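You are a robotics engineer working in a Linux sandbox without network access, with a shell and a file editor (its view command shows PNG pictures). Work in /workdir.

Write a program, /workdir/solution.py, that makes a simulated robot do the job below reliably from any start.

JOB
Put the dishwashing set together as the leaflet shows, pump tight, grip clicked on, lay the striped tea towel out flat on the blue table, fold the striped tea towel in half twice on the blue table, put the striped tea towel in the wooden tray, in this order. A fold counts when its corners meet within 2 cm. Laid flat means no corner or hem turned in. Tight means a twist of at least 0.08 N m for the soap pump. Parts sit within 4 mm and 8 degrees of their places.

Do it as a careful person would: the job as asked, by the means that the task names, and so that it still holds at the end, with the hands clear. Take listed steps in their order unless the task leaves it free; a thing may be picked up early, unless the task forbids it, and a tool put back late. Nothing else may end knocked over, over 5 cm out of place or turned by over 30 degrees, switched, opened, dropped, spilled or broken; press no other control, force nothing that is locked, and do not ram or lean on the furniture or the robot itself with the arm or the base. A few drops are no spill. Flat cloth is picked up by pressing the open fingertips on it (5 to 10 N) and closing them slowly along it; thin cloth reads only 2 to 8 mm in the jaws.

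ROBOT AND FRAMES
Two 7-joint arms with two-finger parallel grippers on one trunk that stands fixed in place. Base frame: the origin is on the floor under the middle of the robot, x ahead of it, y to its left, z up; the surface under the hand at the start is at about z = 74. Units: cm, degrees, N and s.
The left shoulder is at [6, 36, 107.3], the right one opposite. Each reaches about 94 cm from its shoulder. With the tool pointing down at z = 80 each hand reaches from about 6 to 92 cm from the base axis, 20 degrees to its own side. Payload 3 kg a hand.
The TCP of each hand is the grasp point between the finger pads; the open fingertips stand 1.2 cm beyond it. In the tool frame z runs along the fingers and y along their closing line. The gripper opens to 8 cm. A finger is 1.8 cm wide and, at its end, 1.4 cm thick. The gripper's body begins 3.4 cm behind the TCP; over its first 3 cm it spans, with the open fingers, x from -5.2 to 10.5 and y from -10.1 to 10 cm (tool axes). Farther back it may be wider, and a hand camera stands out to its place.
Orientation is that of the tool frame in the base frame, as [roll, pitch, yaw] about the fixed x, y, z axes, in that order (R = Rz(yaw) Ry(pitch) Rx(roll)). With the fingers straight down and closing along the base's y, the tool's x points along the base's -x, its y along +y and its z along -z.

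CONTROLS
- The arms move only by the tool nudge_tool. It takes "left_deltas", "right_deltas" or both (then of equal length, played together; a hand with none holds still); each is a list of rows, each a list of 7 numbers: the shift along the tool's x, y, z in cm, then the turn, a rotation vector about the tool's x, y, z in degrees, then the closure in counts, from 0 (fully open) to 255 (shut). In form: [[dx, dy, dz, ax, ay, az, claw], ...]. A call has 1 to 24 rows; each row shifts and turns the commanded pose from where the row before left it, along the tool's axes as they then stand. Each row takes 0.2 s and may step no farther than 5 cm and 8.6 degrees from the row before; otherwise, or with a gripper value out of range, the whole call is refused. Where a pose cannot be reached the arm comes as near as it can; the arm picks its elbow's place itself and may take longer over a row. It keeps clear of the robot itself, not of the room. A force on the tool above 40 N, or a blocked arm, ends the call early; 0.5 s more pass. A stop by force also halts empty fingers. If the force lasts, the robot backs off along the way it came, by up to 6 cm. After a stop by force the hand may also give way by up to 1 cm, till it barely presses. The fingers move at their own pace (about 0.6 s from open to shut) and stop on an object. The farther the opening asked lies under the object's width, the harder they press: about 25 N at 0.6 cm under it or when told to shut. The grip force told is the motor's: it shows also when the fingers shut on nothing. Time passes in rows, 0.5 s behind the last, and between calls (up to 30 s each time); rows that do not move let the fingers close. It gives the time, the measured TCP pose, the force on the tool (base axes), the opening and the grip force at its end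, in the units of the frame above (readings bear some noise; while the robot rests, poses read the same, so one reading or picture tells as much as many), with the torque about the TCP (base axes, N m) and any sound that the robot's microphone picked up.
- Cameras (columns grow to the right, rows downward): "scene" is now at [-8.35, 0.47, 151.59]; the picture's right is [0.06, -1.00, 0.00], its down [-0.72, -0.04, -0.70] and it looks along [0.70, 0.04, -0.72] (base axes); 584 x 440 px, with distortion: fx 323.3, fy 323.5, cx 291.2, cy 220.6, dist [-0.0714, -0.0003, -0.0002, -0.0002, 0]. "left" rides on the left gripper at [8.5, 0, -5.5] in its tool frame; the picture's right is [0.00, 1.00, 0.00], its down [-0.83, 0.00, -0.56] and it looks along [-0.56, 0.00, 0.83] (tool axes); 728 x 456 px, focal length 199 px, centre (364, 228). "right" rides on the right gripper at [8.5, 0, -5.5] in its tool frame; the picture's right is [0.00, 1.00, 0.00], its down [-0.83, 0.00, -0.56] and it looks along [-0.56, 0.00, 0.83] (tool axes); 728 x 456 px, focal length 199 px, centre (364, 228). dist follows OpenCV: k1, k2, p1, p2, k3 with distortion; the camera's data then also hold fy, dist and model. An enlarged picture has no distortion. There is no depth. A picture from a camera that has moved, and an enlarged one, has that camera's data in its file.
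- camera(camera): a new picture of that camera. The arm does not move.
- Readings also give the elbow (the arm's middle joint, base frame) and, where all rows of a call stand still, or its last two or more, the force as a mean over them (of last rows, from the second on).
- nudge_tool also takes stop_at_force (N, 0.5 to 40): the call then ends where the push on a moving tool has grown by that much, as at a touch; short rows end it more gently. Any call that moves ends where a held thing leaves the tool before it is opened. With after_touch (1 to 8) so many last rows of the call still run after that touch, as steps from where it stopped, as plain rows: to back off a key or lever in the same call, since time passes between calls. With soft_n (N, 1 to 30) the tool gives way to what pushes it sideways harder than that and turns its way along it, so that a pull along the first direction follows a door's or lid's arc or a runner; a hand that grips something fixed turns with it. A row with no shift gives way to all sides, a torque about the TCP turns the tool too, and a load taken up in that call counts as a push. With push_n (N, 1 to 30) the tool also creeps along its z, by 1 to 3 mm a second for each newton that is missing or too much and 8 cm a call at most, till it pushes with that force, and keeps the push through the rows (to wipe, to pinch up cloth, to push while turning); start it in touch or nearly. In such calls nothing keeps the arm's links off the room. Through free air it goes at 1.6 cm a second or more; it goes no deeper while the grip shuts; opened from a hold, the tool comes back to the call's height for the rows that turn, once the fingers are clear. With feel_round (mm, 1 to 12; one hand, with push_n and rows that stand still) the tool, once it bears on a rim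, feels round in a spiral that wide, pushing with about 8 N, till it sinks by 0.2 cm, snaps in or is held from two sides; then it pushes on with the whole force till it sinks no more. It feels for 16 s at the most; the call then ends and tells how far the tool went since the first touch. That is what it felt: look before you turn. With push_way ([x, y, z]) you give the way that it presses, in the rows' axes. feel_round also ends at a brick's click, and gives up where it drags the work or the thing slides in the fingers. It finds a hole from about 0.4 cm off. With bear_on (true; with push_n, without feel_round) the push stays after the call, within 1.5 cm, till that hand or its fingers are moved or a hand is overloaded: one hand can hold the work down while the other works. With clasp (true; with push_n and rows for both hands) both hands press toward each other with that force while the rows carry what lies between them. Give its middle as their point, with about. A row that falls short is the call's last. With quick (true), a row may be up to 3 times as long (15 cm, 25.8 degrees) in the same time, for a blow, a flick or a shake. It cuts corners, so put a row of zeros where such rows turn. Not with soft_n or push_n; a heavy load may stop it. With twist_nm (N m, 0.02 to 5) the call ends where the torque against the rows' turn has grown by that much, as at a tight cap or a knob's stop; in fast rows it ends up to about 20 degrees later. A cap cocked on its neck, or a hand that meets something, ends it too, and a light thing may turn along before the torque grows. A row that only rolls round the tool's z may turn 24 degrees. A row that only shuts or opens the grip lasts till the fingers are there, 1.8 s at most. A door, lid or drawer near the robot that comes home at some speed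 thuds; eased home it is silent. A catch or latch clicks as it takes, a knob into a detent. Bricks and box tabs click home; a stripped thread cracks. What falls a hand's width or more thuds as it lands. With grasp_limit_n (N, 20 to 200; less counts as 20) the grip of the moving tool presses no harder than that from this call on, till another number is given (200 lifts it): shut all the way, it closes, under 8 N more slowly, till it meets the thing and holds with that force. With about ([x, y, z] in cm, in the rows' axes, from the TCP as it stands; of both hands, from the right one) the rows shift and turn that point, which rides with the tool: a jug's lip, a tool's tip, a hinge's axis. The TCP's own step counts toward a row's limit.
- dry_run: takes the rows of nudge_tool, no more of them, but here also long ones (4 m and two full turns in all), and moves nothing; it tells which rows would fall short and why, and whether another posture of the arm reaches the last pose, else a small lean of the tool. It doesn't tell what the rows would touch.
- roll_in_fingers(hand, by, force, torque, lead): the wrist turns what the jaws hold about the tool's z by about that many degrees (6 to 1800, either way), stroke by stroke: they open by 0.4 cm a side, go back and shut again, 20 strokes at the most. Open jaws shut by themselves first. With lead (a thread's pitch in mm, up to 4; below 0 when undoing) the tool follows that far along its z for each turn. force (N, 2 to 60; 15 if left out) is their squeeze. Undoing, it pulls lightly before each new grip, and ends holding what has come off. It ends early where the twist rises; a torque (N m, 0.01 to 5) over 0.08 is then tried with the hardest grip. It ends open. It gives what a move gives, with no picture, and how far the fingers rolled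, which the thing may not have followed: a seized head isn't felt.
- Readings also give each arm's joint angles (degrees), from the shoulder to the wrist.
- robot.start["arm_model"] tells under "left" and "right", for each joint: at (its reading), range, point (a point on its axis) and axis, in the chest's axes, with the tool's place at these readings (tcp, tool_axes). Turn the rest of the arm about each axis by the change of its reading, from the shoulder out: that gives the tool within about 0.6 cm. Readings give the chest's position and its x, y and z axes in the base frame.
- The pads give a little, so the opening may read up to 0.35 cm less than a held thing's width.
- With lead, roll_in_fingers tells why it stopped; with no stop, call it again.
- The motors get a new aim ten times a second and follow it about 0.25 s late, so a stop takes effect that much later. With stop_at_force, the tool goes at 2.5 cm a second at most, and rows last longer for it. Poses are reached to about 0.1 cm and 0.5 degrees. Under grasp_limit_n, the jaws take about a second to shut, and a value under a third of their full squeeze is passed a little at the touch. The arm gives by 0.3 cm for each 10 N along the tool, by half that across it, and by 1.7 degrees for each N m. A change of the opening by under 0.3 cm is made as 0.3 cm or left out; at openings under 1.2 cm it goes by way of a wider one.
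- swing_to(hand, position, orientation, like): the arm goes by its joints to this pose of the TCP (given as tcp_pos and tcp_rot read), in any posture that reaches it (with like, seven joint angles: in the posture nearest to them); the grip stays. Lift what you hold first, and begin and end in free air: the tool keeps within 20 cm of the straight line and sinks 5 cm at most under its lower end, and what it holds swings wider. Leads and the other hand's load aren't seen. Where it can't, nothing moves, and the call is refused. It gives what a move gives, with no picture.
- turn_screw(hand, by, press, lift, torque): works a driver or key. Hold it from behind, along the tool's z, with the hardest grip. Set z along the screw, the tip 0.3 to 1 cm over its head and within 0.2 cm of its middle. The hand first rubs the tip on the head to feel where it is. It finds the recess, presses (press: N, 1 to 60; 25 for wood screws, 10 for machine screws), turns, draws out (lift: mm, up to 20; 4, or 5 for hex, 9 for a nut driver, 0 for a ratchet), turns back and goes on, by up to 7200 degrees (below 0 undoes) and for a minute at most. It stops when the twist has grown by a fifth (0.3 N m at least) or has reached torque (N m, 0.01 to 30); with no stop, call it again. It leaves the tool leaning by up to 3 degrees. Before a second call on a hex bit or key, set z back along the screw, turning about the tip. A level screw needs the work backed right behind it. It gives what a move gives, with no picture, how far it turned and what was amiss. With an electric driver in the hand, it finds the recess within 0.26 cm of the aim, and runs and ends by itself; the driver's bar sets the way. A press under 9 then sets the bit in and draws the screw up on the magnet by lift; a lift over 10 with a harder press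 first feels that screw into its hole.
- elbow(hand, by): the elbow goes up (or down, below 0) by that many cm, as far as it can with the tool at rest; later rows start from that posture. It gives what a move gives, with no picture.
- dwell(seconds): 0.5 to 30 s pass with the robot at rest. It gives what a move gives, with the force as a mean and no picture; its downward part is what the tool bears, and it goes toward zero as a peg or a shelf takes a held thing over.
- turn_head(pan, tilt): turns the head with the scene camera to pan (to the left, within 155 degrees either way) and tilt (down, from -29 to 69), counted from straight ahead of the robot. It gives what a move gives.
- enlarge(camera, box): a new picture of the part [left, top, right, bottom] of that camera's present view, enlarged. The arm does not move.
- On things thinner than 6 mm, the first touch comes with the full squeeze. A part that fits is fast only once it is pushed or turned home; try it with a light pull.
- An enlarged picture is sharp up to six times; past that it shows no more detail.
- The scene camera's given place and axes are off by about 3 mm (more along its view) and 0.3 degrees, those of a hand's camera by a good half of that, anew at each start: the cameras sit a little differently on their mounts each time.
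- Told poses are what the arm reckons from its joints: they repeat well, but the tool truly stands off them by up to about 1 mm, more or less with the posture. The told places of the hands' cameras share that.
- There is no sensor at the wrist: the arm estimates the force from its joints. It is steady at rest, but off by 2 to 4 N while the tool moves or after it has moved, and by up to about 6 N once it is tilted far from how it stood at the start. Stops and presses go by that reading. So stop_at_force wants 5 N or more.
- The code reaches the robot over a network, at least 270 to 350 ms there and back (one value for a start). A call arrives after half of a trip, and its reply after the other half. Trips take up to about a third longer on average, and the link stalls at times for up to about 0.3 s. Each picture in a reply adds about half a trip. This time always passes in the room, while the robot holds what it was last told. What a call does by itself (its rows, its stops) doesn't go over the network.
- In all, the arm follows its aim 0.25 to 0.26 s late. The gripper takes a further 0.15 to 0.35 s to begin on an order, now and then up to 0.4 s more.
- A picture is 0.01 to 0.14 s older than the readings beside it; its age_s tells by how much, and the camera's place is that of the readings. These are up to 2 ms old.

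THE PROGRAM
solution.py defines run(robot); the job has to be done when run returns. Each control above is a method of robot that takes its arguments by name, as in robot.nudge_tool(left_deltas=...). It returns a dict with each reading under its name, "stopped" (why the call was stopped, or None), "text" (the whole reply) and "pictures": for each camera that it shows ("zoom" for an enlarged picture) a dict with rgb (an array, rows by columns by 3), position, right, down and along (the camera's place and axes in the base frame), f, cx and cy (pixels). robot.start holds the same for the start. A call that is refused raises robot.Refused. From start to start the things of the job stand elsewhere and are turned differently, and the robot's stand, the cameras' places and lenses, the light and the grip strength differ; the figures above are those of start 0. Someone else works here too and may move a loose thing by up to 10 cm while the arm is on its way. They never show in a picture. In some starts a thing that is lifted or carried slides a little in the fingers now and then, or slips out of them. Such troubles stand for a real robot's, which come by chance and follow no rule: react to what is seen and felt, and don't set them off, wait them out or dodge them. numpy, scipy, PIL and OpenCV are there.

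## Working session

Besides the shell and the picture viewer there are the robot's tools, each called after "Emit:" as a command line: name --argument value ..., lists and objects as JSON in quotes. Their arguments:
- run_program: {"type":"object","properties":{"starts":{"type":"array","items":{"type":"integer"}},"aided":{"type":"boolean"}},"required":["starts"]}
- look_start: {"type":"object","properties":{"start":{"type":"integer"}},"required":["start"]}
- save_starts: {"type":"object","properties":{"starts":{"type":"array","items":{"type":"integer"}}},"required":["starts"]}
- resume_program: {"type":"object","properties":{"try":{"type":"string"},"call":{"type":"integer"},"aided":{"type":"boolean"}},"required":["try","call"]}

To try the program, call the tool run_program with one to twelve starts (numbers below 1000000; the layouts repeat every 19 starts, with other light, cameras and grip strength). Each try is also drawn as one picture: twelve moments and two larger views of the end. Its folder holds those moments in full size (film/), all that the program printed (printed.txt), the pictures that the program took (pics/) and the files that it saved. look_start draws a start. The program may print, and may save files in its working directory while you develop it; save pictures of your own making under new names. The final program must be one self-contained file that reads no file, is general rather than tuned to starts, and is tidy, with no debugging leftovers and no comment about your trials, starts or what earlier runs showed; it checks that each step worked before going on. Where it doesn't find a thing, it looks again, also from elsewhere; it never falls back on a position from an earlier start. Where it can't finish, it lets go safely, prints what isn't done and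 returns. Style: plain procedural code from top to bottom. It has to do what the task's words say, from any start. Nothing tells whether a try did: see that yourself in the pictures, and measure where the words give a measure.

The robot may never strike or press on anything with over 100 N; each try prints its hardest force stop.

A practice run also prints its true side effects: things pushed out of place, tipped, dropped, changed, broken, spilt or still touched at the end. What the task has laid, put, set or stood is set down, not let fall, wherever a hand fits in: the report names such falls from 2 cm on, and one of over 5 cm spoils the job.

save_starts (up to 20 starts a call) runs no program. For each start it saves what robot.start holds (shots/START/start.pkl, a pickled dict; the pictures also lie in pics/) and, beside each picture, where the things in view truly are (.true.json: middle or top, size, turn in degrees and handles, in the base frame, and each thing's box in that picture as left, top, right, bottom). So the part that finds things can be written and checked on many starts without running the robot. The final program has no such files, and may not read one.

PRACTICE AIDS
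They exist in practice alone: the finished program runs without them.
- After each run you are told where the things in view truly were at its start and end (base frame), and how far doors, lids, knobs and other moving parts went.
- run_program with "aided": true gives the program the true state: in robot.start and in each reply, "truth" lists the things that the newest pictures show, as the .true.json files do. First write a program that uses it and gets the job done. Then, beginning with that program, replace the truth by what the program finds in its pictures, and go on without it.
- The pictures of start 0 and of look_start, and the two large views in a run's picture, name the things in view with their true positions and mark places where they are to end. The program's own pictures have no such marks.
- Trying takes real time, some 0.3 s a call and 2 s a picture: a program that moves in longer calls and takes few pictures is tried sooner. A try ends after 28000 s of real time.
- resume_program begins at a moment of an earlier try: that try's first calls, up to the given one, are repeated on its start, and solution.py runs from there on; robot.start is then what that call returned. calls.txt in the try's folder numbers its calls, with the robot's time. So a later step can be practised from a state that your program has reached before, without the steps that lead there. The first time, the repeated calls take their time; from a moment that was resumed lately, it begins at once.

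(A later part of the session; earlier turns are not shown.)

```bash
cd /workdir && ls && wc -l src/*.py dev/*.py && cat mk.sh && cat src/i_cloth.py
```

```text
__pycache__
ch.sh
dev
ed.py
ex.sh
lg.sh
mk.sh
pics
runs
shots
sn.sh
solution.py
src
src_ctx15
start0
tl.py
tools.py
v.png
v35.png
v36.png
var.sh
vt.py
   131 src/a_geom.py
    74 src/b_models.py
   112 src/c_fit.py
   178 src/c_gfind.py
   111 src/d_motion.py
    78 src/e_plan.py
    10 src/f_atowel.py
   160 src/f_look.py
   263 src/g_take.py
   297 src/h_set.py
   143 src/i_cloth.py
   359 src/j_spread.py
   220 src/k_fold.py
    27 src/l_run.py
     2 dev/_v.py
    78 dev/aid.py
    21 dev/e1.py
     6 dev/e10.py
    10 dev/e11.py
    18 dev/e12.py
    12 dev/e12m.py
     7 dev/e13.py
    24 dev/e14.py
    23 dev/e15.py
    48 dev/e16.py
    31 dev/e17.py
    72 dev/e18.py
    77 dev/e19.py
    20 dev/e2.py
    22 dev/e20.py
   139 dev/e21.py
   149 dev/e22.py
     8 dev/e23.py
    45 dev/e24.py
    50 dev/e3.py
    18 dev/e4.py
    23 dev/e5.py
     7 dev/e6.py
    17 dev/e7.py
    20 dev/e8.py
    21 dev/e9.py
    53 dev/full.py
    36 dev/lay.py
    67 dev/lib0.py
    35 dev/mock.py
    23 dev/t21.py
    97 dev/towel.py
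    54 dev/x.py
  3496 total
#!/bin/bash
# usage: ./mk.sh abcde [extra files]
cd /workdir; p=$1; shift
cat $(ls src/[$p]_*.py) "$@" > solution.py && python -m py_compile solution.py && wc -l solution.py
# ---------------------------------------------------------------- seeing the towel

LENGTH, WIDTH = 45.0, 31.0
STRIPE_PERIOD, YELLOW_WIDTH = WIDTH / 8, 1.55
CELL = 0.2
CORNER_LIKE = 0.5
OUTLINE = (0.45, 0.8)

# The table from above, in cells from an origin: where the towel lies, and where it is yellow.
Chart = namedtuple("Chart", "origin cloth yellow")

# A tip of the towel's outline: how much it looks like a corner lying flat (0 to 1), and the ways of its long and short edge.
Tip = namedtuple("Tip", "place score long short")


def cloth_coloured(view, pixels):
    _, red, blue = np.moveaxis(sample(view["shades"], pixels), -1, 0)
    return (red - blue > 0.19) & (np.abs(red - 0.12 + 0.2 * blue) < 0.1) & inside(view, pixels)


def chart_of(view, height=0.2):
    (front, back), (right, left) = world["table"]
    grid = floor_grid((front, back), (right, left), CELL) + [0, 0, height]
    pixels = project(view, grid)
    light, _, blue = np.moveaxis(sample(view["shades"], pixels), -1, 0)
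    hidden, tray = (sample(silhouette(view, things).astype(np.float32), pixels) > 0.5
                    for things in (bodies("tray") + view["blockers"], [(MODELS["tray"], world["things"]["tray"])]))
    cloth = cloth_coloured(view, pixels) & ~hidden
    yellow = ndimage.binary_opening(cloth & (blue < -0.72))
    cloth &= (ndimage.distance_transform_edt(~yellow) < 4.5 / CELL) & (~tray | (light > -0.4) | (blue < -0.6))
    labels, count = ndimage.label(ndimage.binary_opening(ndimage.binary_closing(cloth, iterations=2), iterations=2))
    largest = labels == 1 + np.bincount(labels[yellow], minlength=count + 2)[1:].argmax()
    cloth = ndimage.binary_fill_holes(ndimage.binary_closing(cloth) & ndimage.binary_dilation(largest, iterations=4))
    return Chart(np.array([front, right]), cloth, yellow & cloth)


def read(chart, layer, points):
    cells = np.rint((points - chart.origin) / CELL).astype(int)
    return layer[np.clip(cells[..., 0], 0, layer.shape[0] - 1), np.clip(cells[..., 1], 0, layer.shape[1] - 1)]


def cloth_points(chart):
    return chart.origin + CELL * np.argwhere(chart.cloth)


def rim_points(chart):
    contours = cv2.findContours(chart.cloth.astype(np.uint8), cv2.RETR_EXTERNAL, cv2.CHAIN_APPROX_NONE)[0]
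    if not contours:
        raise Setback("the towel was not seen")
    return chart.origin + CELL * max(contours, key=cv2.contourArea)[:, 0, ::-1]


def patch(firsts, seconds):
    return np.stack(np.meshgrid(firsts, seconds), -1).reshape(-1, 2)


def as_corner(chart, place):
    """The corner that best matches the chart about this place."""
    places = place + patch(*[np.arange(-0.8, 0.9, 0.2)] * 2)
    axes = np.array([turn(z=angle)[:2, :2].T * [[1], [side]] for angle in range(0, 360, 5) for side in (1, -1)])
    along, off = np.arange(0.4, 4.2, 0.6), [-0.45, -1.0]
    inner = patch(along[::2], np.arange(0.35, 5.3, 0.45))

    def shown(layer, points):
        return read(chart, layer, places[:, None, None] + points @ axes)

    shape = (shown(chart.cloth, np.r_[patch(along, [0.35]), patch([0.35], along)]).mean(-1)
             * (1 - shown(chart.cloth, patch(along, off)).mean(-1)) * (1 - shown(chart.cloth, patch(off, along)).mean(-1)))
    yellow = shown(chart.yellow, inner)
    patterns = [(inner[:, 1] + lead) % STRIPE_PERIOD < YELLOW_WIDTH for lead in (YELLOW_WIDTH, 0)]
    scores = np.array([shape * (yellow[..., pattern].mean(-1) - yellow[..., ~pattern].mean(-1)) for pattern in patterns])
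    _, where, which = np.unravel_index(scores.argmax(), scores.shape)
    return Tip(places[where], scores.max(), *axes[which])


def tips_of(chart):
    """The pointed places of the towel's outline, the best corners first."""
    rim = rim_points(chart)
    share = read(chart, ndimage.gaussian_filter(chart.cloth.astype(float), 1.5 / CELL), rim)
    pointed = (share == ndimage.minimum_filter1d(share, int(4 / CELL), mode="wrap")) & (share < 0.42)
    return sorted((as_corner(chart, place) for place in rim[pointed]), key=lambda tip: -tip.score)


def oblong(chart):
    """The corners of the smallest rectangle round the towel, in turn, the first two on a side along the stripes."""
    corners = cv2.boxPoints(cv2.minAreaRect(rim_points(chart).astype(np.float32))).astype(float)
    points = cloth_points(chart)
    changes = [(read(chart, chart.yellow, points) != read(chart, chart.yellow, points + unit(corners[k + 1] - corners[k]))).mean()
               for k in (0, 1)]
    return np.roll(corners, -np.argmin(changes), axis=0)


def sides_of(corners):
    """The rectangle's size along and across the stripes."""
    return np.linalg.norm(np.diff(corners[:3], axis=0), axis=1)


def spans(chart, corners):
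    """The towel's size at many places between the corners: along the first side, and across it."""
    sizes = []
    for first, second, third, fourth in (corners, np.roll(corners, -1, 0)):
        margin = 2 / np.linalg.norm(fourth - first)
        shares = np.linspace(margin, 1 - margin, 12)[:, None]
        starts, ends = first + shares * (fourth - first), second + shares * (third - second)
        steps = np.arange(-4, np.linalg.norm(second - first) + 4, 0.1)[:, None, None]
        sizes.append(0.1 * read(chart, chart.cloth, starts + steps * unit(ends - starts)).sum(0))
    return sizes


def edge_line(rim, corner, onward):
    """A point on the towel's edge some way from the corner, and the edge's way there."""
    along = (rim - corner) @ onward
    points = rim[(along > 3.5) & (along < 13) & (np.linalg.norm(rim - corner - np.outer(along, onward), axis=1) < 4)]
    return (points.mean(0), np.linalg.svd(points - points.mean(0))[2][0]) if len(points) > 9 else (corner, onward)


def ideal_corners(chart):
    """Where the edges of the open towel would meet, in the order of oblong, and by how much the towel falls short there."""
    rim, rough, corners = rim_points(chart), oblong(chart), []
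    for k, corner in enumerate(rough):
        (first, way), (second, other_way) = (edge_line(rim, corner, unit(rough[k - back] - corner)) for back in (1, 3))
        corners.append(first + way * np.linalg.lstsq(np.c_[way, other_way], second - first, rcond=None)[0][0])
    return np.array(corners), cKDTree(rim).query(corners)[0]


def share_open(chart):
    return chart.cloth.sum() * CELL ** 2 / (LENGTH * WIDTH)


def lies_flat(chart, play):
    """Whether the towel lies open with no hem turned in, and no corner farther in than the play."""
    lengths, widths = spans(chart, oblong(chart))
    note("flat", fmt(ideal_corners(chart)[1], 1), "%.1f %.1f" % (lengths.min(), widths.min()))
    return lengths.min() > LENGTH - 1 and widths.min() > WIDTH - 0.4 and ideal_corners(chart)[1].max() < play


def lies_folded(chart, width, play):
    """Whether the towel is half as long as when flat and that wide, give or take the play, as it is when its layers lie even."""
    corners = oblong(chart)
    size = np.array([LENGTH / 2, width]) + OUTLINE
    lengths, widths = spans(chart, corners)
    note("folded", fmt(sides_of(corners), 1), fmt(lengths, 1), fmt(widths, 1))
    misfits = np.sort([lengths, widths])[:, 1:-1] - size[:, None]
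    return np.abs(misfits).max() < play and (sides_of(corners) - size).max() < play + 0.8
```

```bash
cd /workdir && cat src/j_spread.py
```

```text
# ---------------------------------------------------------------- handling cloth

INSET = 1.2
HALF_FINGER = 0.7
CORNER_PINCH = 5.0
TOUCHING = TABLE + 1.3
OTHER = {"left": "right", "right": "left"}
INWARD = {"left": -90.0, "right": 90.0}

# A pinch: the tool's pose and the opening as the fingertips touch, and how far the hand slides along its y while
# they close. At an edge it slides so that the inner finger stands still and the outer one draws the hem in.
Pinch = namedtuple("Pinch", "pose width slide camera_out")
holding = {}


def spot(depth, width, height=0.0):
    """The place so far behind the table's front edge, to the left of the tray's rim, and over the fingertips' touch."""
    return np.array([world["table"][0][0] + depth, world["tray rim"] + width, TOUCHING + height])


def over_tray(points, margin=0.0):
    """Which of the places lie within the tray's rim."""
    tray = world["things"]["tray"]
    return (np.abs((points - tray[:2, 3]) @ tray[:2, :2]) < np.add([14, 10.5], margin)).all(1)


def out_of_range(hand, pose):
    """By how much the pose is too near or too far for the arm."""
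    return max(23 - arm_stretch(hand, pose), arm_stretch(hand, pose) - 68, 0)


def leaning(hand, pose):
    """The pose, leaning from or to the shoulder as little as the arm needs to get there, and as the table allows."""
    axis = np.cross([*unit(pose[:2, 3] - SHOULDERS[hand]), 0], [0, 0, 1])
    poses = [shift(*pose[:3, 3]) @ turn(*lean * axis) @ shift(*-pose[:3, 3]) @ pose for lean in sorted(range(-30, 72, 2), key=abs)]
    return min(poses, key=lambda pose: out_of_range(hand, pose) + 10 * max(1.5 - height_over_table(pose, HAND_BOXES), 0))


def reaching(hand, position, yaw):
    """The pose with the fingers down and that yaw, as nearly as the arm can."""
    twist = wrist_turn(hand, pointing_down(position, yaw))
    return leaning(hand, pointing_down(position, yaw + np.clip(twist, -135, 135) - twist))


def hand_points(pose):
    shares = np.indices((5, 9, 4)).reshape(3, -1).T / [4, 8, 3]
    return apply(pose, np.concatenate([low + shares * np.subtract(high, low) for low, high in HAND_BOXES]))


def plan_pinch(hand, centre, closing, camera_side, width, slide=0.0, other=None, best_tilt=0.0):
    """A pinch about the centre with the fingers closing, and the hand sliding, that way; or None.

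    The camera goes to its side if the wrist allows. The hand tilts as far as it has to for reach and for room.
    """
    points = obstacles() if other is None else np.r_[obstacles(), hand_points(other)]
    points = points[(points[:, 2] > TABLE + 0.8) & ~over_tray(points[:, :2], -1.2)]
    sides = sorted((1, -1), key=lambda side: side * (closing[1] * camera_side[0] - closing[0] * camera_side[1]))
    for side in sides:
        for tilt in sorted(range(-18, 40, 3), key=lambda tilt: abs(tilt - best_tilt)):
            pose = pointing_down([*centre, TOUCHING], heading(side * closing) - 90, tilt)
            pose[:2, 3] -= 1.2 * pose[:2, 2]
            stops = pose, raised(pose, 5), pose @ shift(y=side * slide)
            if (abs(wrist_turn(hand, pose)) < 142 and not any(out_of_range(hand, stop) for stop in stops)
                    and min(clearance(stop, HAND_BOXES, points) for stop in stops) > 1
                    and clearance(pose, finger_boxes(0, width), points) > 0.6):
                return Pinch(pose, width, side * slide, side == sides[0])
    return None


def pinch_at_edge(hand, outer, inward, camera_side, width, other=None):
    """The pinch in which the outer fingertip starts at that place and draws the cloth inward; or None."""
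    return plan_pinch(hand, outer + (width / 2 + HALF_FINGER) * inward, inward, camera_side, width, width / 2, other)


def pinch_at_tip(hand, chart, tip, other=None):
    """The pinch that takes the towel by this tip, with both fingertips on cloth; or None."""
    if tip.score > CORNER_LIKE:
        outer, inward, away = tip.place + INSET * (tip.long + tip.short), tip.short, -tip.long
    else:
        deep = chart.origin + CELL * np.argwhere(ndimage.binary_erosion(chart.cloth, iterations=int(1.8 / CELL)))
        distances = np.linalg.norm(deep - tip.place, axis=1)
        outer = deep[distances.argmin()]
        inward, away = unit(deep[distances < distances.min() + 7].mean(0) - outer), SHOULDERS[hand] - outer
    return pinch_at_edge(hand, outer, inward, away, CORNER_PINCH, other)


def move_both(goals, step=4.0, **options):
    """Moves the hands together, each to its goal. Gives why they stopped early, or None."""
    count = max(len(between(hand, tool(hand), goal, step)) for hand, goal in goals.items())
    return play({hand: between(hand, tool(hand), goal, count=count) for hand, goal in goals.items()}, **options)


def press_along(shifts, widths, force):
    """Presses on the cloth while each hand moves by its shift, in the tool's axes, and the fingers go through the widths.

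    Gives why that stopped early, or None.
    """
    rows = {hand + "_deltas": [[*map(float, np.divide(offset, len(widths))), 0, 0, 0, claw_for(width)] for width in widths]
            for hand, offset in shifts.items()}
    state["claw"].update(dict.fromkeys(shifts, claw_for(widths[-1])))
    return command("nudge_tool", **rows, push_n=force, grasp_limit_n=200)["stopped"]


def close_along(hand, goal, widths):
    """Takes the hand to the goal without pressing, while the fingers go through the widths. Gives why it stopped early, or None."""
    rows = rows_for(hand, between(hand, tool(hand), goal, count=len(widths)))
    state["claw"][hand] = claw_for(widths[-1])
    rows = [[*row[:6], claw_for(width)] for row, width in zip(rows, widths)]
    return command("nudge_tool", **{hand + "_deltas": rows}, grasp_limit_n=200)["stopped"]


def press_on(poses, width, force):
    """Brings the fingertips, that far apart, down on the cloth till they press with the force."""
    for hand, pose in poses.items():
        state["claw"][hand] = claw_for(width)
        travel(hand, raised(pose, 7))
    move_both({hand: raised(pose, 2) for hand, pose in poses.items()}, step=2.0)
    move_both({hand: raised(pose, 0.2) for hand, pose in poses.items()}, step=0.6, stop_at_force=6)
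    for _ in range(3):
        press_along(dict.fromkeys(poses, (0, 0, 0)), [width] * 4, force)
        if min(state["reading"][hand + "_contact_force"][2] for hand in poses) > force - 2.5:
            break
    note("pressed", *poses)


def take_hold(pinches, lift=3.0, first_force=8):
    """Presses the open fingertips on the cloth, closes them along it and lifts it a little.

    A pinch that has caught too little is smoothed out and made anew.
    """
    if not all(pinches.values()):
        raise Setback("the hands cannot get at the towel")
    holding.update(pinches)
    hands, width = list(pinches), max(pinch.width for pinch in pinches.values())
    for force in (first_force, 10, 10):
        for hand, pinch in pinches.items():
            note("take", hand, fmt(pose_numbers(hand, pinch.pose), 1), pinch.slide, width)
        press_on({hand: pinch.pose for hand, pinch in pinches.items()}, width, force)
        if press_along({hand: (0, pinch.slide, 0) for hand, pinch in pinches.items()}, np.linspace(width, 0, 9)[1:], force):
            press_along(dict.fromkeys(pinches, (0, 0, 0)), [0] * 3, force)
        note("pinch", *pinches)
        pinches = {hand: pinch for hand, pinch in pinches.items() if opening(hand) < 0.15}
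        if not pinches:
            return carry_cloth({hand: raised(tool(hand), lift) for hand in hands}, step=1.2)
        press_along({hand: (0, -0.8 * pinch.slide, 0) for hand, pinch in pinches.items()}, np.linspace(0, 0.8 * width, 6)[1:], 5)
        move_both({hand: raised(tool(hand), 4) for hand in pinches})
    raise Setback("the fingers got no good hold of the towel")


def carry_cloth(goals, step=4.0, **options):
    stopped = move_both(goals, step, **options)
    if any(opening(hand) < 0.1 for hand in goals) or (stopped and not options):
        raise Setback(f"the towel slipped or was held fast: {stopped}")


def yaw_of(hand):
    return pose_numbers(hand, tool(hand))[3]


def lifted(hand, height):
    return reaching(hand, tool(hand)[:3, 3] + [0, 0, height], yaw_of(hand))


def release(*hands, wipe=(0, 0)):
    """Opens the fingers, moves them on by the wipe so that what they held falls that way, and lifts the hands."""
    for hand in hands:
        del holding[hand]
        state["claw"][hand] = claw_for(max(opening(hand), 3.5))
    play({hand: [tool(hand)] * 3 for hand in hands})
    if np.any(wipe):
        move_both({hand: shift(*wipe) @ tool(hand) for hand in hands}, step=1.0)
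    move_both({hand: raised(tool(hand), 4) for hand in hands}, step=2.0)
    move_both({hand: lifted(hand, 8) for hand in hands})


def stand_back(hand):
    """Parks the hand, and untwists its arm."""
    pose = PARKED[hand]
    if np.linalg.norm(tool(hand)[:3, 3] - pose[:3, 3]) > 2:
        move(hand, lifted(hand, max(100 - tool(hand)[2, 3], 0)), pose)
    if abs(state["reading"][hand + "_joint angles"][2]) > 15:
        command("swing_to", hand=hand, position=pose[:3, 3].tolist(), like=UNTWISTED,
                orientation=Rotation.from_matrix(pose[:3, :3]).as_euler("xyz", degrees=True).tolist())


def let_go():
    """Lets go of the towel. A hand that has it in the air, or over the tray, first lays it on the free table."""
    for hand in sorted(holding, key=opening):
        _, y, z = tool(hand)[:3, 3]
        if len(holding) == 1 and 0.1 < opening(hand) < 2 and (z > TOUCHING + 9 or y < world["tray rim"]):
            stand_back(OTHER[hand])
            stops = [lifted(hand, max(TOUCHING + 40 - z, 0))] + [reaching(hand, spot(*place), yaw_of(hand))
                                                                 for place in ((12, 24, 40), (26, 24, 5))]
            move(hand, *stops, step=3.0)
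        release(hand)


def see_towel(hand="left", width=24, height=0.2):
    """Looks down on the towel with that hand, at that width. If it is not there, the free hands look elsewhere."""
    places = [(hand, 18, width), ("right", 20, -11), ("left", 18, 24), ("left", 18, 55), ("right", 38, 10)]
    for hand, depth, width in dict.fromkeys(place for place in places if place[0] not in holding):
        if OTHER[hand] not in holding:
            stand_back(OTHER[hand])
        x, y, _ = spot(depth, width)
        travel(hand, overhead(hand, x, y, 34))
        view = look(hand, [x, y, TABLE], 25)
        view["blockers"] += [(dict(solids=[box(*zip(*corners)) for corners in HAND_BOXES + finger_boxes(0, 1)]), tool(OTHER[hand]))]
        chart = chart_of(view, height)
        if share_open(chart) > 0.06:
            note("chart", view, chart, tips_of(chart))
            return chart
    raise Setback("the towel was not seen")


# ---------------------------------------------------------------- laying the towel out

LEFT = LENGTH + 2.5
HANGING = WIDTH - INSET - HALF_FINGER - CORNER_PINCH
EDGE_SPANS, DIAGONAL_SPAN = (36, 47), 49.5

# For each hand, how likely it is that it holds the towel by a corner.
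trust = {}


def string_out():
    """Lets the towel hang from the right hand, then draws it along the table, so that its lowest corner trails."""
    carry_cloth({"right": lifted("right", 28)})
    for width, height in ((41, 54), (41, 50), (19, 30), (-8, 8)):
        carry_cloth({"right": reaching("right", spot(16, width, height), 60)}, step=3.0)


def side_by_side(depth, height, span):
    """The poses in which the hands hold the towel up along the table, the left one over its left edge."""
    poses = {}
    for hand, width in (("left", LEFT - INSET), ("right", LEFT - INSET - span)):
        yaw = INWARD[hand] if holding[hand].camera_out else -INWARD[hand]
        poses[hand] = reaching(hand, spot(depth, width, height), yaw)
    return poses


def stretch():
    """Lifts the towel by both pinches and draws it taut. Gives the span between the hands."""
    span = np.clip(np.linalg.norm(tool("left")[:2, 3] - tool("right")[:2, 3]) - 4, 24, 38)
    carry_cloth({hand: lifted(hand, 8) for hand in holding})
    carry_cloth(side_by_side(16, 38, span))
    carry_cloth(side_by_side(16, 38, np.hypot(LENGTH, WIDTH)), stop_at_force=6)
    span = np.linalg.norm(tool("left")[:3, 3] - tool("right")[:3, 3]) - 0.7
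    note("span", span)
    return span


def lay_down(span, end):
    """Lays the hanging towel down by drawing it across the table, till the hands are at that depth. Gives its chart."""
    way = np.sign(end - 16)
    carry_cloth(side_by_side(16, 38, span))
    carry_cloth(side_by_side(16 - 14 * way, HANGING + 2, span))
    carry_cloth(side_by_side(16 + 11 * way, 4.5, span), step=2.5)
    carry_cloth(side_by_side(end, 4 + 0.7 * way, span), step=1.5)
    return chart_of(look("scene", spot(17, LEFT - span / 2), 28))


def covers_table(chart, span):
    """Whether the held towel lies open behind the hands. Bunched up, it would slide off the table's edge."""
    share = read(chart, chart.cloth, spot(0, LEFT)[:2] + patch(np.arange(11, 25), np.arange(5 - span, -9))).mean()
    note("covers", "%.2f" % share)
    return share > 0.85


def spread(span):
    """Lets go of the towel, which lies open behind the hands.

    The held hem would end up tucked under. So it is let go past the table's front edge, where it falls open,
    and the towel is then drawn back under the fingertips.
    """
    carry_cloth(side_by_side(-0.5, 3.3, span), step=1.5)
    release("left", "right")
    draw = np.clip(48 - spot(0, 0)[0], 12.5, 17)
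    ends = {hand: plan_pinch(hand, spot(18 + draw, LEFT - width)[:2], np.array([0, 1]), np.array([-1, 0]), 6)
            for hand, width in (("left", 7), ("right", LENGTH - 7))}
    if not all(ends.values()):
        raise Setback("the hands have no room to draw the towel back")
    press_on({hand: shift(x=-draw) @ end.pose for hand, end in ends.items()}, 6, 6)
    press_along({hand: draw * end.pose[0, :3] for hand, end in ends.items()}, [6] * int(draw / 0.8), 6)
    move_both({hand: raised(tool(hand), 8) for hand in ends}, step=2.0)


def take_best(hand, chart, merit):
    """Pinches the best of the towel's tips that the hand can get at. Tips of no merit are left alone."""
    other = tool(OTHER[hand]) if OTHER[hand] in holding else None
    for tip in sorted((tip for tip in tips_of(chart) if merit(tip) > 0), key=merit, reverse=True):
        pinch = pinch_at_tip(hand, chart, tip, other)
        if pinch:
            note("tip", fmt(tip.place, 1), "%.2f" % tip.score)
            if other is None:
                stand_back(OTHER[hand])
            take_hold({hand: pinch})
            trust[hand] = tip.score - 0.3 * (opening(hand) > 0.5)
            return
    raise Setback(f"the {hand} hand cannot get at the towel")


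def take_next(hand, wanted=None):
    """Takes the towel by a tip far from the other hand: the one at the wanted place, or else one that looks like a corner."""
    def merit(tip):
        distance = np.linalg.norm(tip.place - tool(OTHER[hand])[:2, 3])
        chosen = wanted is not None and np.linalg.norm(tip.place - wanted) < 5
        return (distance > 22) * (distance + 22 * tip.score ** 2 + 50 * chosen)

    take_best(hand, see_towel(hand, 24 if hand == "left" else 16), merit)


def take_long_edge(chart):
    """Takes the nearly flat towel by a long edge, the far one first, beside any corner turned in. Gives whether it could."""
    corners, missing = ideal_corners(chart)
    for edge in sorted(([0, 1], [2, 3]), key=lambda edge: -corners[edge, 0].sum()):
        pinches = {}
        for hand, k in zip(("right", "left"), sorted(edge, key=lambda k: corners[k, 1])):
            long, short = unit(corners[[k ^ 1, 3 - k]] - corners[k])
            place = corners[k] + 2.2 * missing[k] * (missing[k] > 1.1) * long
            pinches[hand] = pinch_at_tip(hand, chart, Tip(place, 1.0, long, short))
        if all(pinches.values()) and abs(long[1]) > 0.8 and missing[edge].sum() < 3.3:
            take_hold(pinches)
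            trust.update(left=1.0, right=1.0)
            return True
    return False


def free_corner(chart):
    """The hand that is to take a corner at the end of the other hand's long edge, and its place; None if none lies free."""
    choices = []
    for tip in tips_of(chart):
        distances = {hand: np.linalg.norm(tip.place - tool(hand)[:2, 3]) for hand in OTHER}
        choices += [(tip.score + trust[keeper], taker, tip.place) for keeper, taker in OTHER.items()
                    if tip.score > 0.62 and trust[keeper] > CORNER_LIKE and 29 < distances[keeper] < 47 and distances[taker] > 9]
    note("choices", fmt(list(trust.values())), list(trust), [(hand, fmt(place, 0), "%.2f" % value) for value, hand, place in choices])
    return max(choices, key=lambda choice: choice[0])[1:] if choices else None


def open_out(chart, nearly_flat):
    """Goes hand over hand from corner to corner till the towel is held by a long edge, and lays it out by that.

    Hanging from one corner, it mostly offers the opposite one. Laid down by these two, it shows the other two.
    """
    if not (nearly_flat and take_long_edge(chart)):
        take_best("right", chart, lambda tip: 1 + tip.score + 0.004 * tip.place[1])
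        string_out()
        take_next("left")
    for _ in range(8):
        span = stretch()
        if span > DIAGONAL_SPAN:
            trust.update({hand: max(trust[hand], 0.7) for hand in trust})
        chart = lay_down(span, 4)
        if EDGE_SPANS[0] < span < EDGE_SPANS[1] and covers_table(chart, span):
            return spread(span)
        hand, wanted = free_corner(chart) or free_corner(lay_down(span, 28)) or (min(OTHER, key=trust.get), None)
        trust[OTHER[hand]] -= 0.12
        release(hand)
        take_next(hand, wanted)
    raise Setback("the towel did not open out")
```

```bash
cd /workdir && cat src/k_fold.py src/l_run.py
```

```text
# ---------------------------------------------------------------- folding the towel and putting it away

TIME_LIMIT, LAST_ATTEMPT, SETBACKS = 9000, 1200, 20
CREASE_PINCH, RIDGE_PINCH, RIDGE_WIDTH, HOVER, TENT = 7.0, 5.4, 2.9, 0.7, 5.0
BOTH_LAYERS, TAUT = 0.28, 1.2
FIRST_LEAD, SECOND_LEAD = 0.55, 0.25

# The way of the folded towel's closed corner into the tray: depth, width and height as for spot, and where the corner
# points. The arc swings the trailing towel round by a quarter turn, as the tray needs it.
WAY_INTO_TRAY = [(34, 12, 2.5, -55), (31, 3, 3.5, -80), (26, -13, 4, -103), (20, -17.5, 3.5, -120), (11.3, -18, 2, -143)]


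def short_ends(corners):
    """The middles of the towel's two ends: the left one, then the right one."""
    return np.array(sorted([(corners[1] + corners[2]) / 2, (corners[3] + corners[0]) / 2], key=lambda end: -end[1]))


def on_middle_line(chart, place, across):
    """The point near the place that lies on the towel's long middle line, which is the border of a yellow stripe."""
    points = cloth_points(chart)
    offsets, yellow = (points - place) @ across, read(chart, chart.yellow, points)
    near = yellow & (np.abs(offsets) < 1.5 * STRIPE_PERIOD) & (np.linalg.norm(points - place, axis=1) < 2.2 * STRIPE_PERIOD)
    stripe = np.angle(np.exp(2j * np.pi * offsets[near] / STRIPE_PERIOD).sum()) * STRIPE_PERIOD / (2 * np.pi)
    border = stripe - np.sign(offsets.mean() - offsets[yellow].mean()) * YELLOW_WIDTH / 2
    note("middle", fmt(place), "%.2f" % wrap(border, STRIPE_PERIOD))
    return place + np.clip(wrap(border, STRIPE_PERIOD), -1, 1) * across


def drape(pinches, start, end):
    """The hands' poses that fold the flat towel at the pinches.

    They lift it till its halves hang back to back, and lay it down by drawing it to the right, between those widths.
    Its hems first skim the table for a stretch, so that even a curled corner is swept behind it.
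    """
    middle = np.mean([pinch.pose[:2, 3] for pinch in pinches.values()], axis=0)
    hanging = (LENGTH - pinches["right"].width) / 2
    depth = np.clip(58 - spot(0, 0)[0], WIDTH / 2 + 3, WIDTH / 2 + 8)
    turned = turn(z=wrap(90 - heading(pinches["right"].pose[:2, 1]), 180))
    stops = [(start, hanging + 3), (start - 1, hanging + 1.2), (end + hanging - 1.5, hanging - 1.6), (end + 2.5, 2.5), (end, 1)]
    moves = [shift(z=hanging + 3)] + [shift(*spot(depth, width)[:2], height) @ turned @ shift(*-middle) for width, height in stops]
    return [{hand: leaning(hand, move @ pinch.pose) for hand, pinch in pinches.items()} for move in moves]


def awkwardness(stops):
    """How far the hands have to lean at the stops, and how far they are out of the arms' range."""
    return sum(max(1 + goals[hand][2, 2] + out_of_range(hand, goals[hand]) for goals in stops) for hand in OTHER)


def fold_across(corners, least_tilt):
    """Lays the flat towel's ends on each other, with the crease to the right. The nearer hand may tilt out of the way."""
    near, far = sorted(corners.reshape(2, 2, 2).mean(1) + [0, FIRST_LEAD], key=lambda edge: edge[0])
    line = unit(far - near)
    across = np.array([-line[1], line[0]])
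    for hand in OTHER:
        stand_back(hand)
    plans = []
    for far_hand, near_hand in OTHER.items():
        for tilt in range(least_tilt, 37, 12):
            pinches = {far_hand: plan_pinch(far_hand, far - 1.4 * line, across, line, 6),
                       near_hand: plan_pinch(near_hand, near + 1.5 * line, across, line, 6, best_tilt=tilt)}
            for start, end in ((48, 11), (43, 11), (39, 11), (48, 16), (48, 21)) if all(pinches.values()) else ():
                stops = drape(pinches, start, end)
                trial = [stops[0], {hand: pinch.pose for hand, pinch in pinches.items()}, *stops]
                closer = [{**goals, near_hand: shift(*2.5 * line) @ goals[near_hand]} for goals in trial]
                plans.append((awkwardness(stops) + (end - start) / 40 + tilt / 200, closer, pinches, stops))
    if not plans:
        raise Setback("the hands cannot get at the towel")
    best = np.inf,
    for cost, closer, pinches, stops in sorted(plans, key=lambda plan: plan[0]):
        if cost < best[0]:
            best = min(best, (cost + trial_shortfall(closer) / 4, pinches, stops), key=lambda plan: plan[0])
    _, pinches, stops = best
    note("fold plan", "%.2f" % best[0], list(pinches), fmt(stops[1]["left"][:2, 3] - spot(0, 0)[:2], 0), fmt(stops[-1]["left"][:2, 3] - spot(0, 0)[:2], 0))
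    take_hold(pinches, first_force=10)
    for goals in stops:
        carry_cloth(goals, step=2.0)
    release(*pinches, wipe=(0, -4.5))


def take_ridge(pinch):
    """Gathers a ridge under the left fingertips, and shuts them on it just off the table. Gives whether they have both layers.

    Pressing all the way, they would draw in more of the upper layer than of the lower one.
    """
    if not pinch:
        raise Setback("the left hand cannot get at the towel")
    holding["left"] = pinch
    press_on({"left": pinch.pose}, RIDGE_PINCH, 5)
    note("ridge", 0)
    press_along({"left": (0, 0, 0)}, np.linspace(RIDGE_PINCH, RIDGE_WIDTH, 4)[1:], 5)
    move("left", raised(pinch.pose, tool("left")[2, 3] - pinch.pose[2, 3] + HOVER))
    note("ridge", 1)
    caught = set_fingers("left", 0, grasp_limit_n=200) > BOTH_LAYERS
    note("ridge", 2)
    if not caught:
        press_along({"left": (0, 0, 0)}, [1, 1, *np.linspace(1, RIDGE_PINCH + 0.4, 5)], 5)
        move("left", raised(tool("left"), 5))
    return caught


def lay_over_edge():
    """Lifts the towel by its ridge, draws that taut so that pleats fall open, and lays it down doubled.

    The hems are hung past the table's front edge and drawn back over it, so that none gets tucked in.
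    """
    line = tool("right")[:3, 3] - tool("left")[:3, 3]
    start = (tool("right")[:3, 3] - spot(0, 0))[:2]
    stops = [(depth, 26, height, 0) for depth, height in ((-3.5, 17), (-3.5, 9), (8, 3), (21, 2.5), (24.2, 1))]
    for depth, width, height, pull in [(*start, 16, 0), (*start, 16, TAUT), *stops]:
        goals = {}
        for hand, beside in (("left", np.linalg.norm(line) + pull), ("right", 0)):
            pose = turn(z=-90 - heading(line)) @ holding[hand].pose
            pose[:3, 3] = spot(depth, width + beside, height)
            goals[hand] = leaning(hand, pose)
        carry_cloth(goals, step=0.3 if pull else 2.0)
        note("layers", depth, height, opening("left"), opening("right"))
    release("left", "right", wipe=(4.5, 0))


def fold_along(chart):
    """Lays the once folded towel's long edges on each other.

    The right hand first raises the closed end, which ridges up both layers together as far as the open end.
    """
    left, right = short_ends(oblong(chart))
    line = unit(right - left)
    across = np.array([-line[1], line[0]])
    left, right = (on_middle_line(chart, place, across) - [SECOND_LEAD, 0] for place in (left + 3.2 * line, right - 2.2 * line))
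    for hand in OTHER:
        stand_back(hand)
    take_hold({"right": plan_pinch("right", right, across, line, CREASE_PINCH)}, lift=TENT)
    for height in TENT + np.array([0, 1.5, 3]):
        if take_ridge(plan_pinch("left", left + (height - 5) / 2.5 * line, across, -line, RIDGE_PINCH)):
            return lay_over_edge()
        carry_cloth({"right": raised(tool("right"), 1.5)}, step=1.2)
    raise Setback("the fingers did not get both layers of the towel")


def see_tray():
    """Notes where the tray is now. The towel may hide much of it."""
    stand_back("left")
    for offset in ((0, 0), (-6, 8), (6, -8)):
        x, y = middle_of("tray")[:2] + offset
        if find([look_down("right", x, y, 34)], "tray", around((x, y), 14), least=CONFIRMED):
            world["tray rim"] = middle_of("tray")[1] + 11
            return
    raise Setback("the tray was not found")


def take_all_layers(corner, inward):
    """Squeezes the corner between fingertips that graze the table on either side of it."""
    pinch = plan_pinch("right", corner + 2.1 * inward, np.array([-inward[1], inward[0]]), -inward, 8)
    if not pinch:
        raise Setback("the right hand cannot get at the towel")
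    holding["right"], state["claw"]["right"] = pinch, 0
    travel("right", raised(pinch.pose, 5))
    move("right", raised(pinch.pose, 1), step=2.0)
    move("right", raised(pinch.pose, -0.6), step=0.15, stop_at_force=6)
    move("right", raised(tool("right"), 0.02))
    stopped = close_along("right", shift(*1.4 * inward) @ tool("right"), np.linspace(8, 0, 15)[1:])
    set_fingers("right", 0, grasp_limit_n=200)
    note("pinch", "right")
    if stopped or opening("right") < 0.15:
        raise Setback("the fingers got no good hold of the towel")


def put_in_tray(chart):
    """Takes the folded towel by its closed corner and draws it over the rim into the tray."""
    corners = oblong(chart)
    closed = np.argmax(corners[:, 0] - corners[:, 1])
    corner, opposite = corners[closed], corners[closed - 2]
    stand_back("left")
    take_all_layers(corner, unit(unit(corners[closed - 1] - corner) + unit(corners[closed - 3] - corner)))
    grasp = turn(z=-heading(corner - opposite)) @ shift(*-tool("right")[:3, 3]) @ tool("right")
    carry_cloth({"right": raised(tool("right"), 2.5)}, step=1.5)
    tray = world["things"]["tray"]
    moved = shift(*tray[:2, 3]) @ turn(z=wrap(heading(tray[:2, 0]), 180)) @ shift(*-spot(20, -11)[:2])
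    for depth, width, height, pointing in WAY_INTO_TRAY:
        carry_cloth({"right": leaning("right", moved @ shift(*spot(depth, width, height)) @ turn(z=pointing) @ grasp)}, step=1.5)
    move("right", raised(tool("right"), -0.8))
    set_fingers("right", 4.5)
    release("right")


def do_towel(done, deadline):
    """Looks at the towel again and again, and each time takes the next step from how it lies. Notes the steps done."""
    world["towel"] = np.zeros((0, 3))
    tried, seen_open, setbacks, set_back = 0, 0, 0, False
    while time.monotonic() < deadline + 300 * tried and setbacks < SETBACKS:
        try:
            if set_back or tried >= 2 or "tray rim" not in world:
                see_tray()
            chart = see_towel("right", -11, 1.4) if tried == 3 else see_towel(height=0.2 + 0.4 * tried)
            seen_open = seen_open + 1 if share_open(chart) > 0.85 else 0
            play = 3.0 if tried == 3 else 1.8 if time.monotonic() > deadline - LAST_ATTEMPT else 1.0
            if tried >= 2 and lies_folded(chart, WIDTH / 2, play):
                done.add("fold")
                if over_tray(rim_points(chart), 1.5).all():
                    done.add("tray")
                    return
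                tried = 3
                put_in_tray(chart)
            elif tried >= 1 and lies_folded(chart, WIDTH, play):
                tried = 2
                fold_along(chart)
            elif lies_flat(chart, 0.7 + 0.4 * min(seen_open, 3)):
                done.add("flat")
                tried = 1
                fold_across(ideal_corners(chart)[0], 12 * (1 + setbacks % 3) * set_back)
            else:
                done -= {"flat", "fold"}
                tried = 0
                open_out(chart, nearly_flat=seen_open % 5 > 0)
            set_back = False
        except Setback as setback:
            note("SETBACK", setback)
            setbacks, set_back = setbacks + 1, True
            let_go()


# ---------------------------------------------------------------- the job

STEPS = {"set": "put the dishwashing set together", "flat": "lay the towel out flat", "fold": "fold the towel twice",
         "tray": "put the towel in the tray"}


def run(robot):
    state.update(robot=robot, reading=robot.start)
    done, deadline = set(), time.monotonic() + TIME_LIMIT
    try:
        survey()
        assemble()
        done.add("set")
        do_towel(done, deadline)
    except Setback as setback:
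        print("Stopped:", setback)
    try:
        let_go()
        if state["hold"] and "set" not in done:
            free_hand()
        for hand in PARKED:
            stand_back(hand)
    except Setback as setback:
        print("The hands could not be parked:", setback)
    for step, words in STEPS.items():
        if step not in done:
            print("Not done:", words)
```

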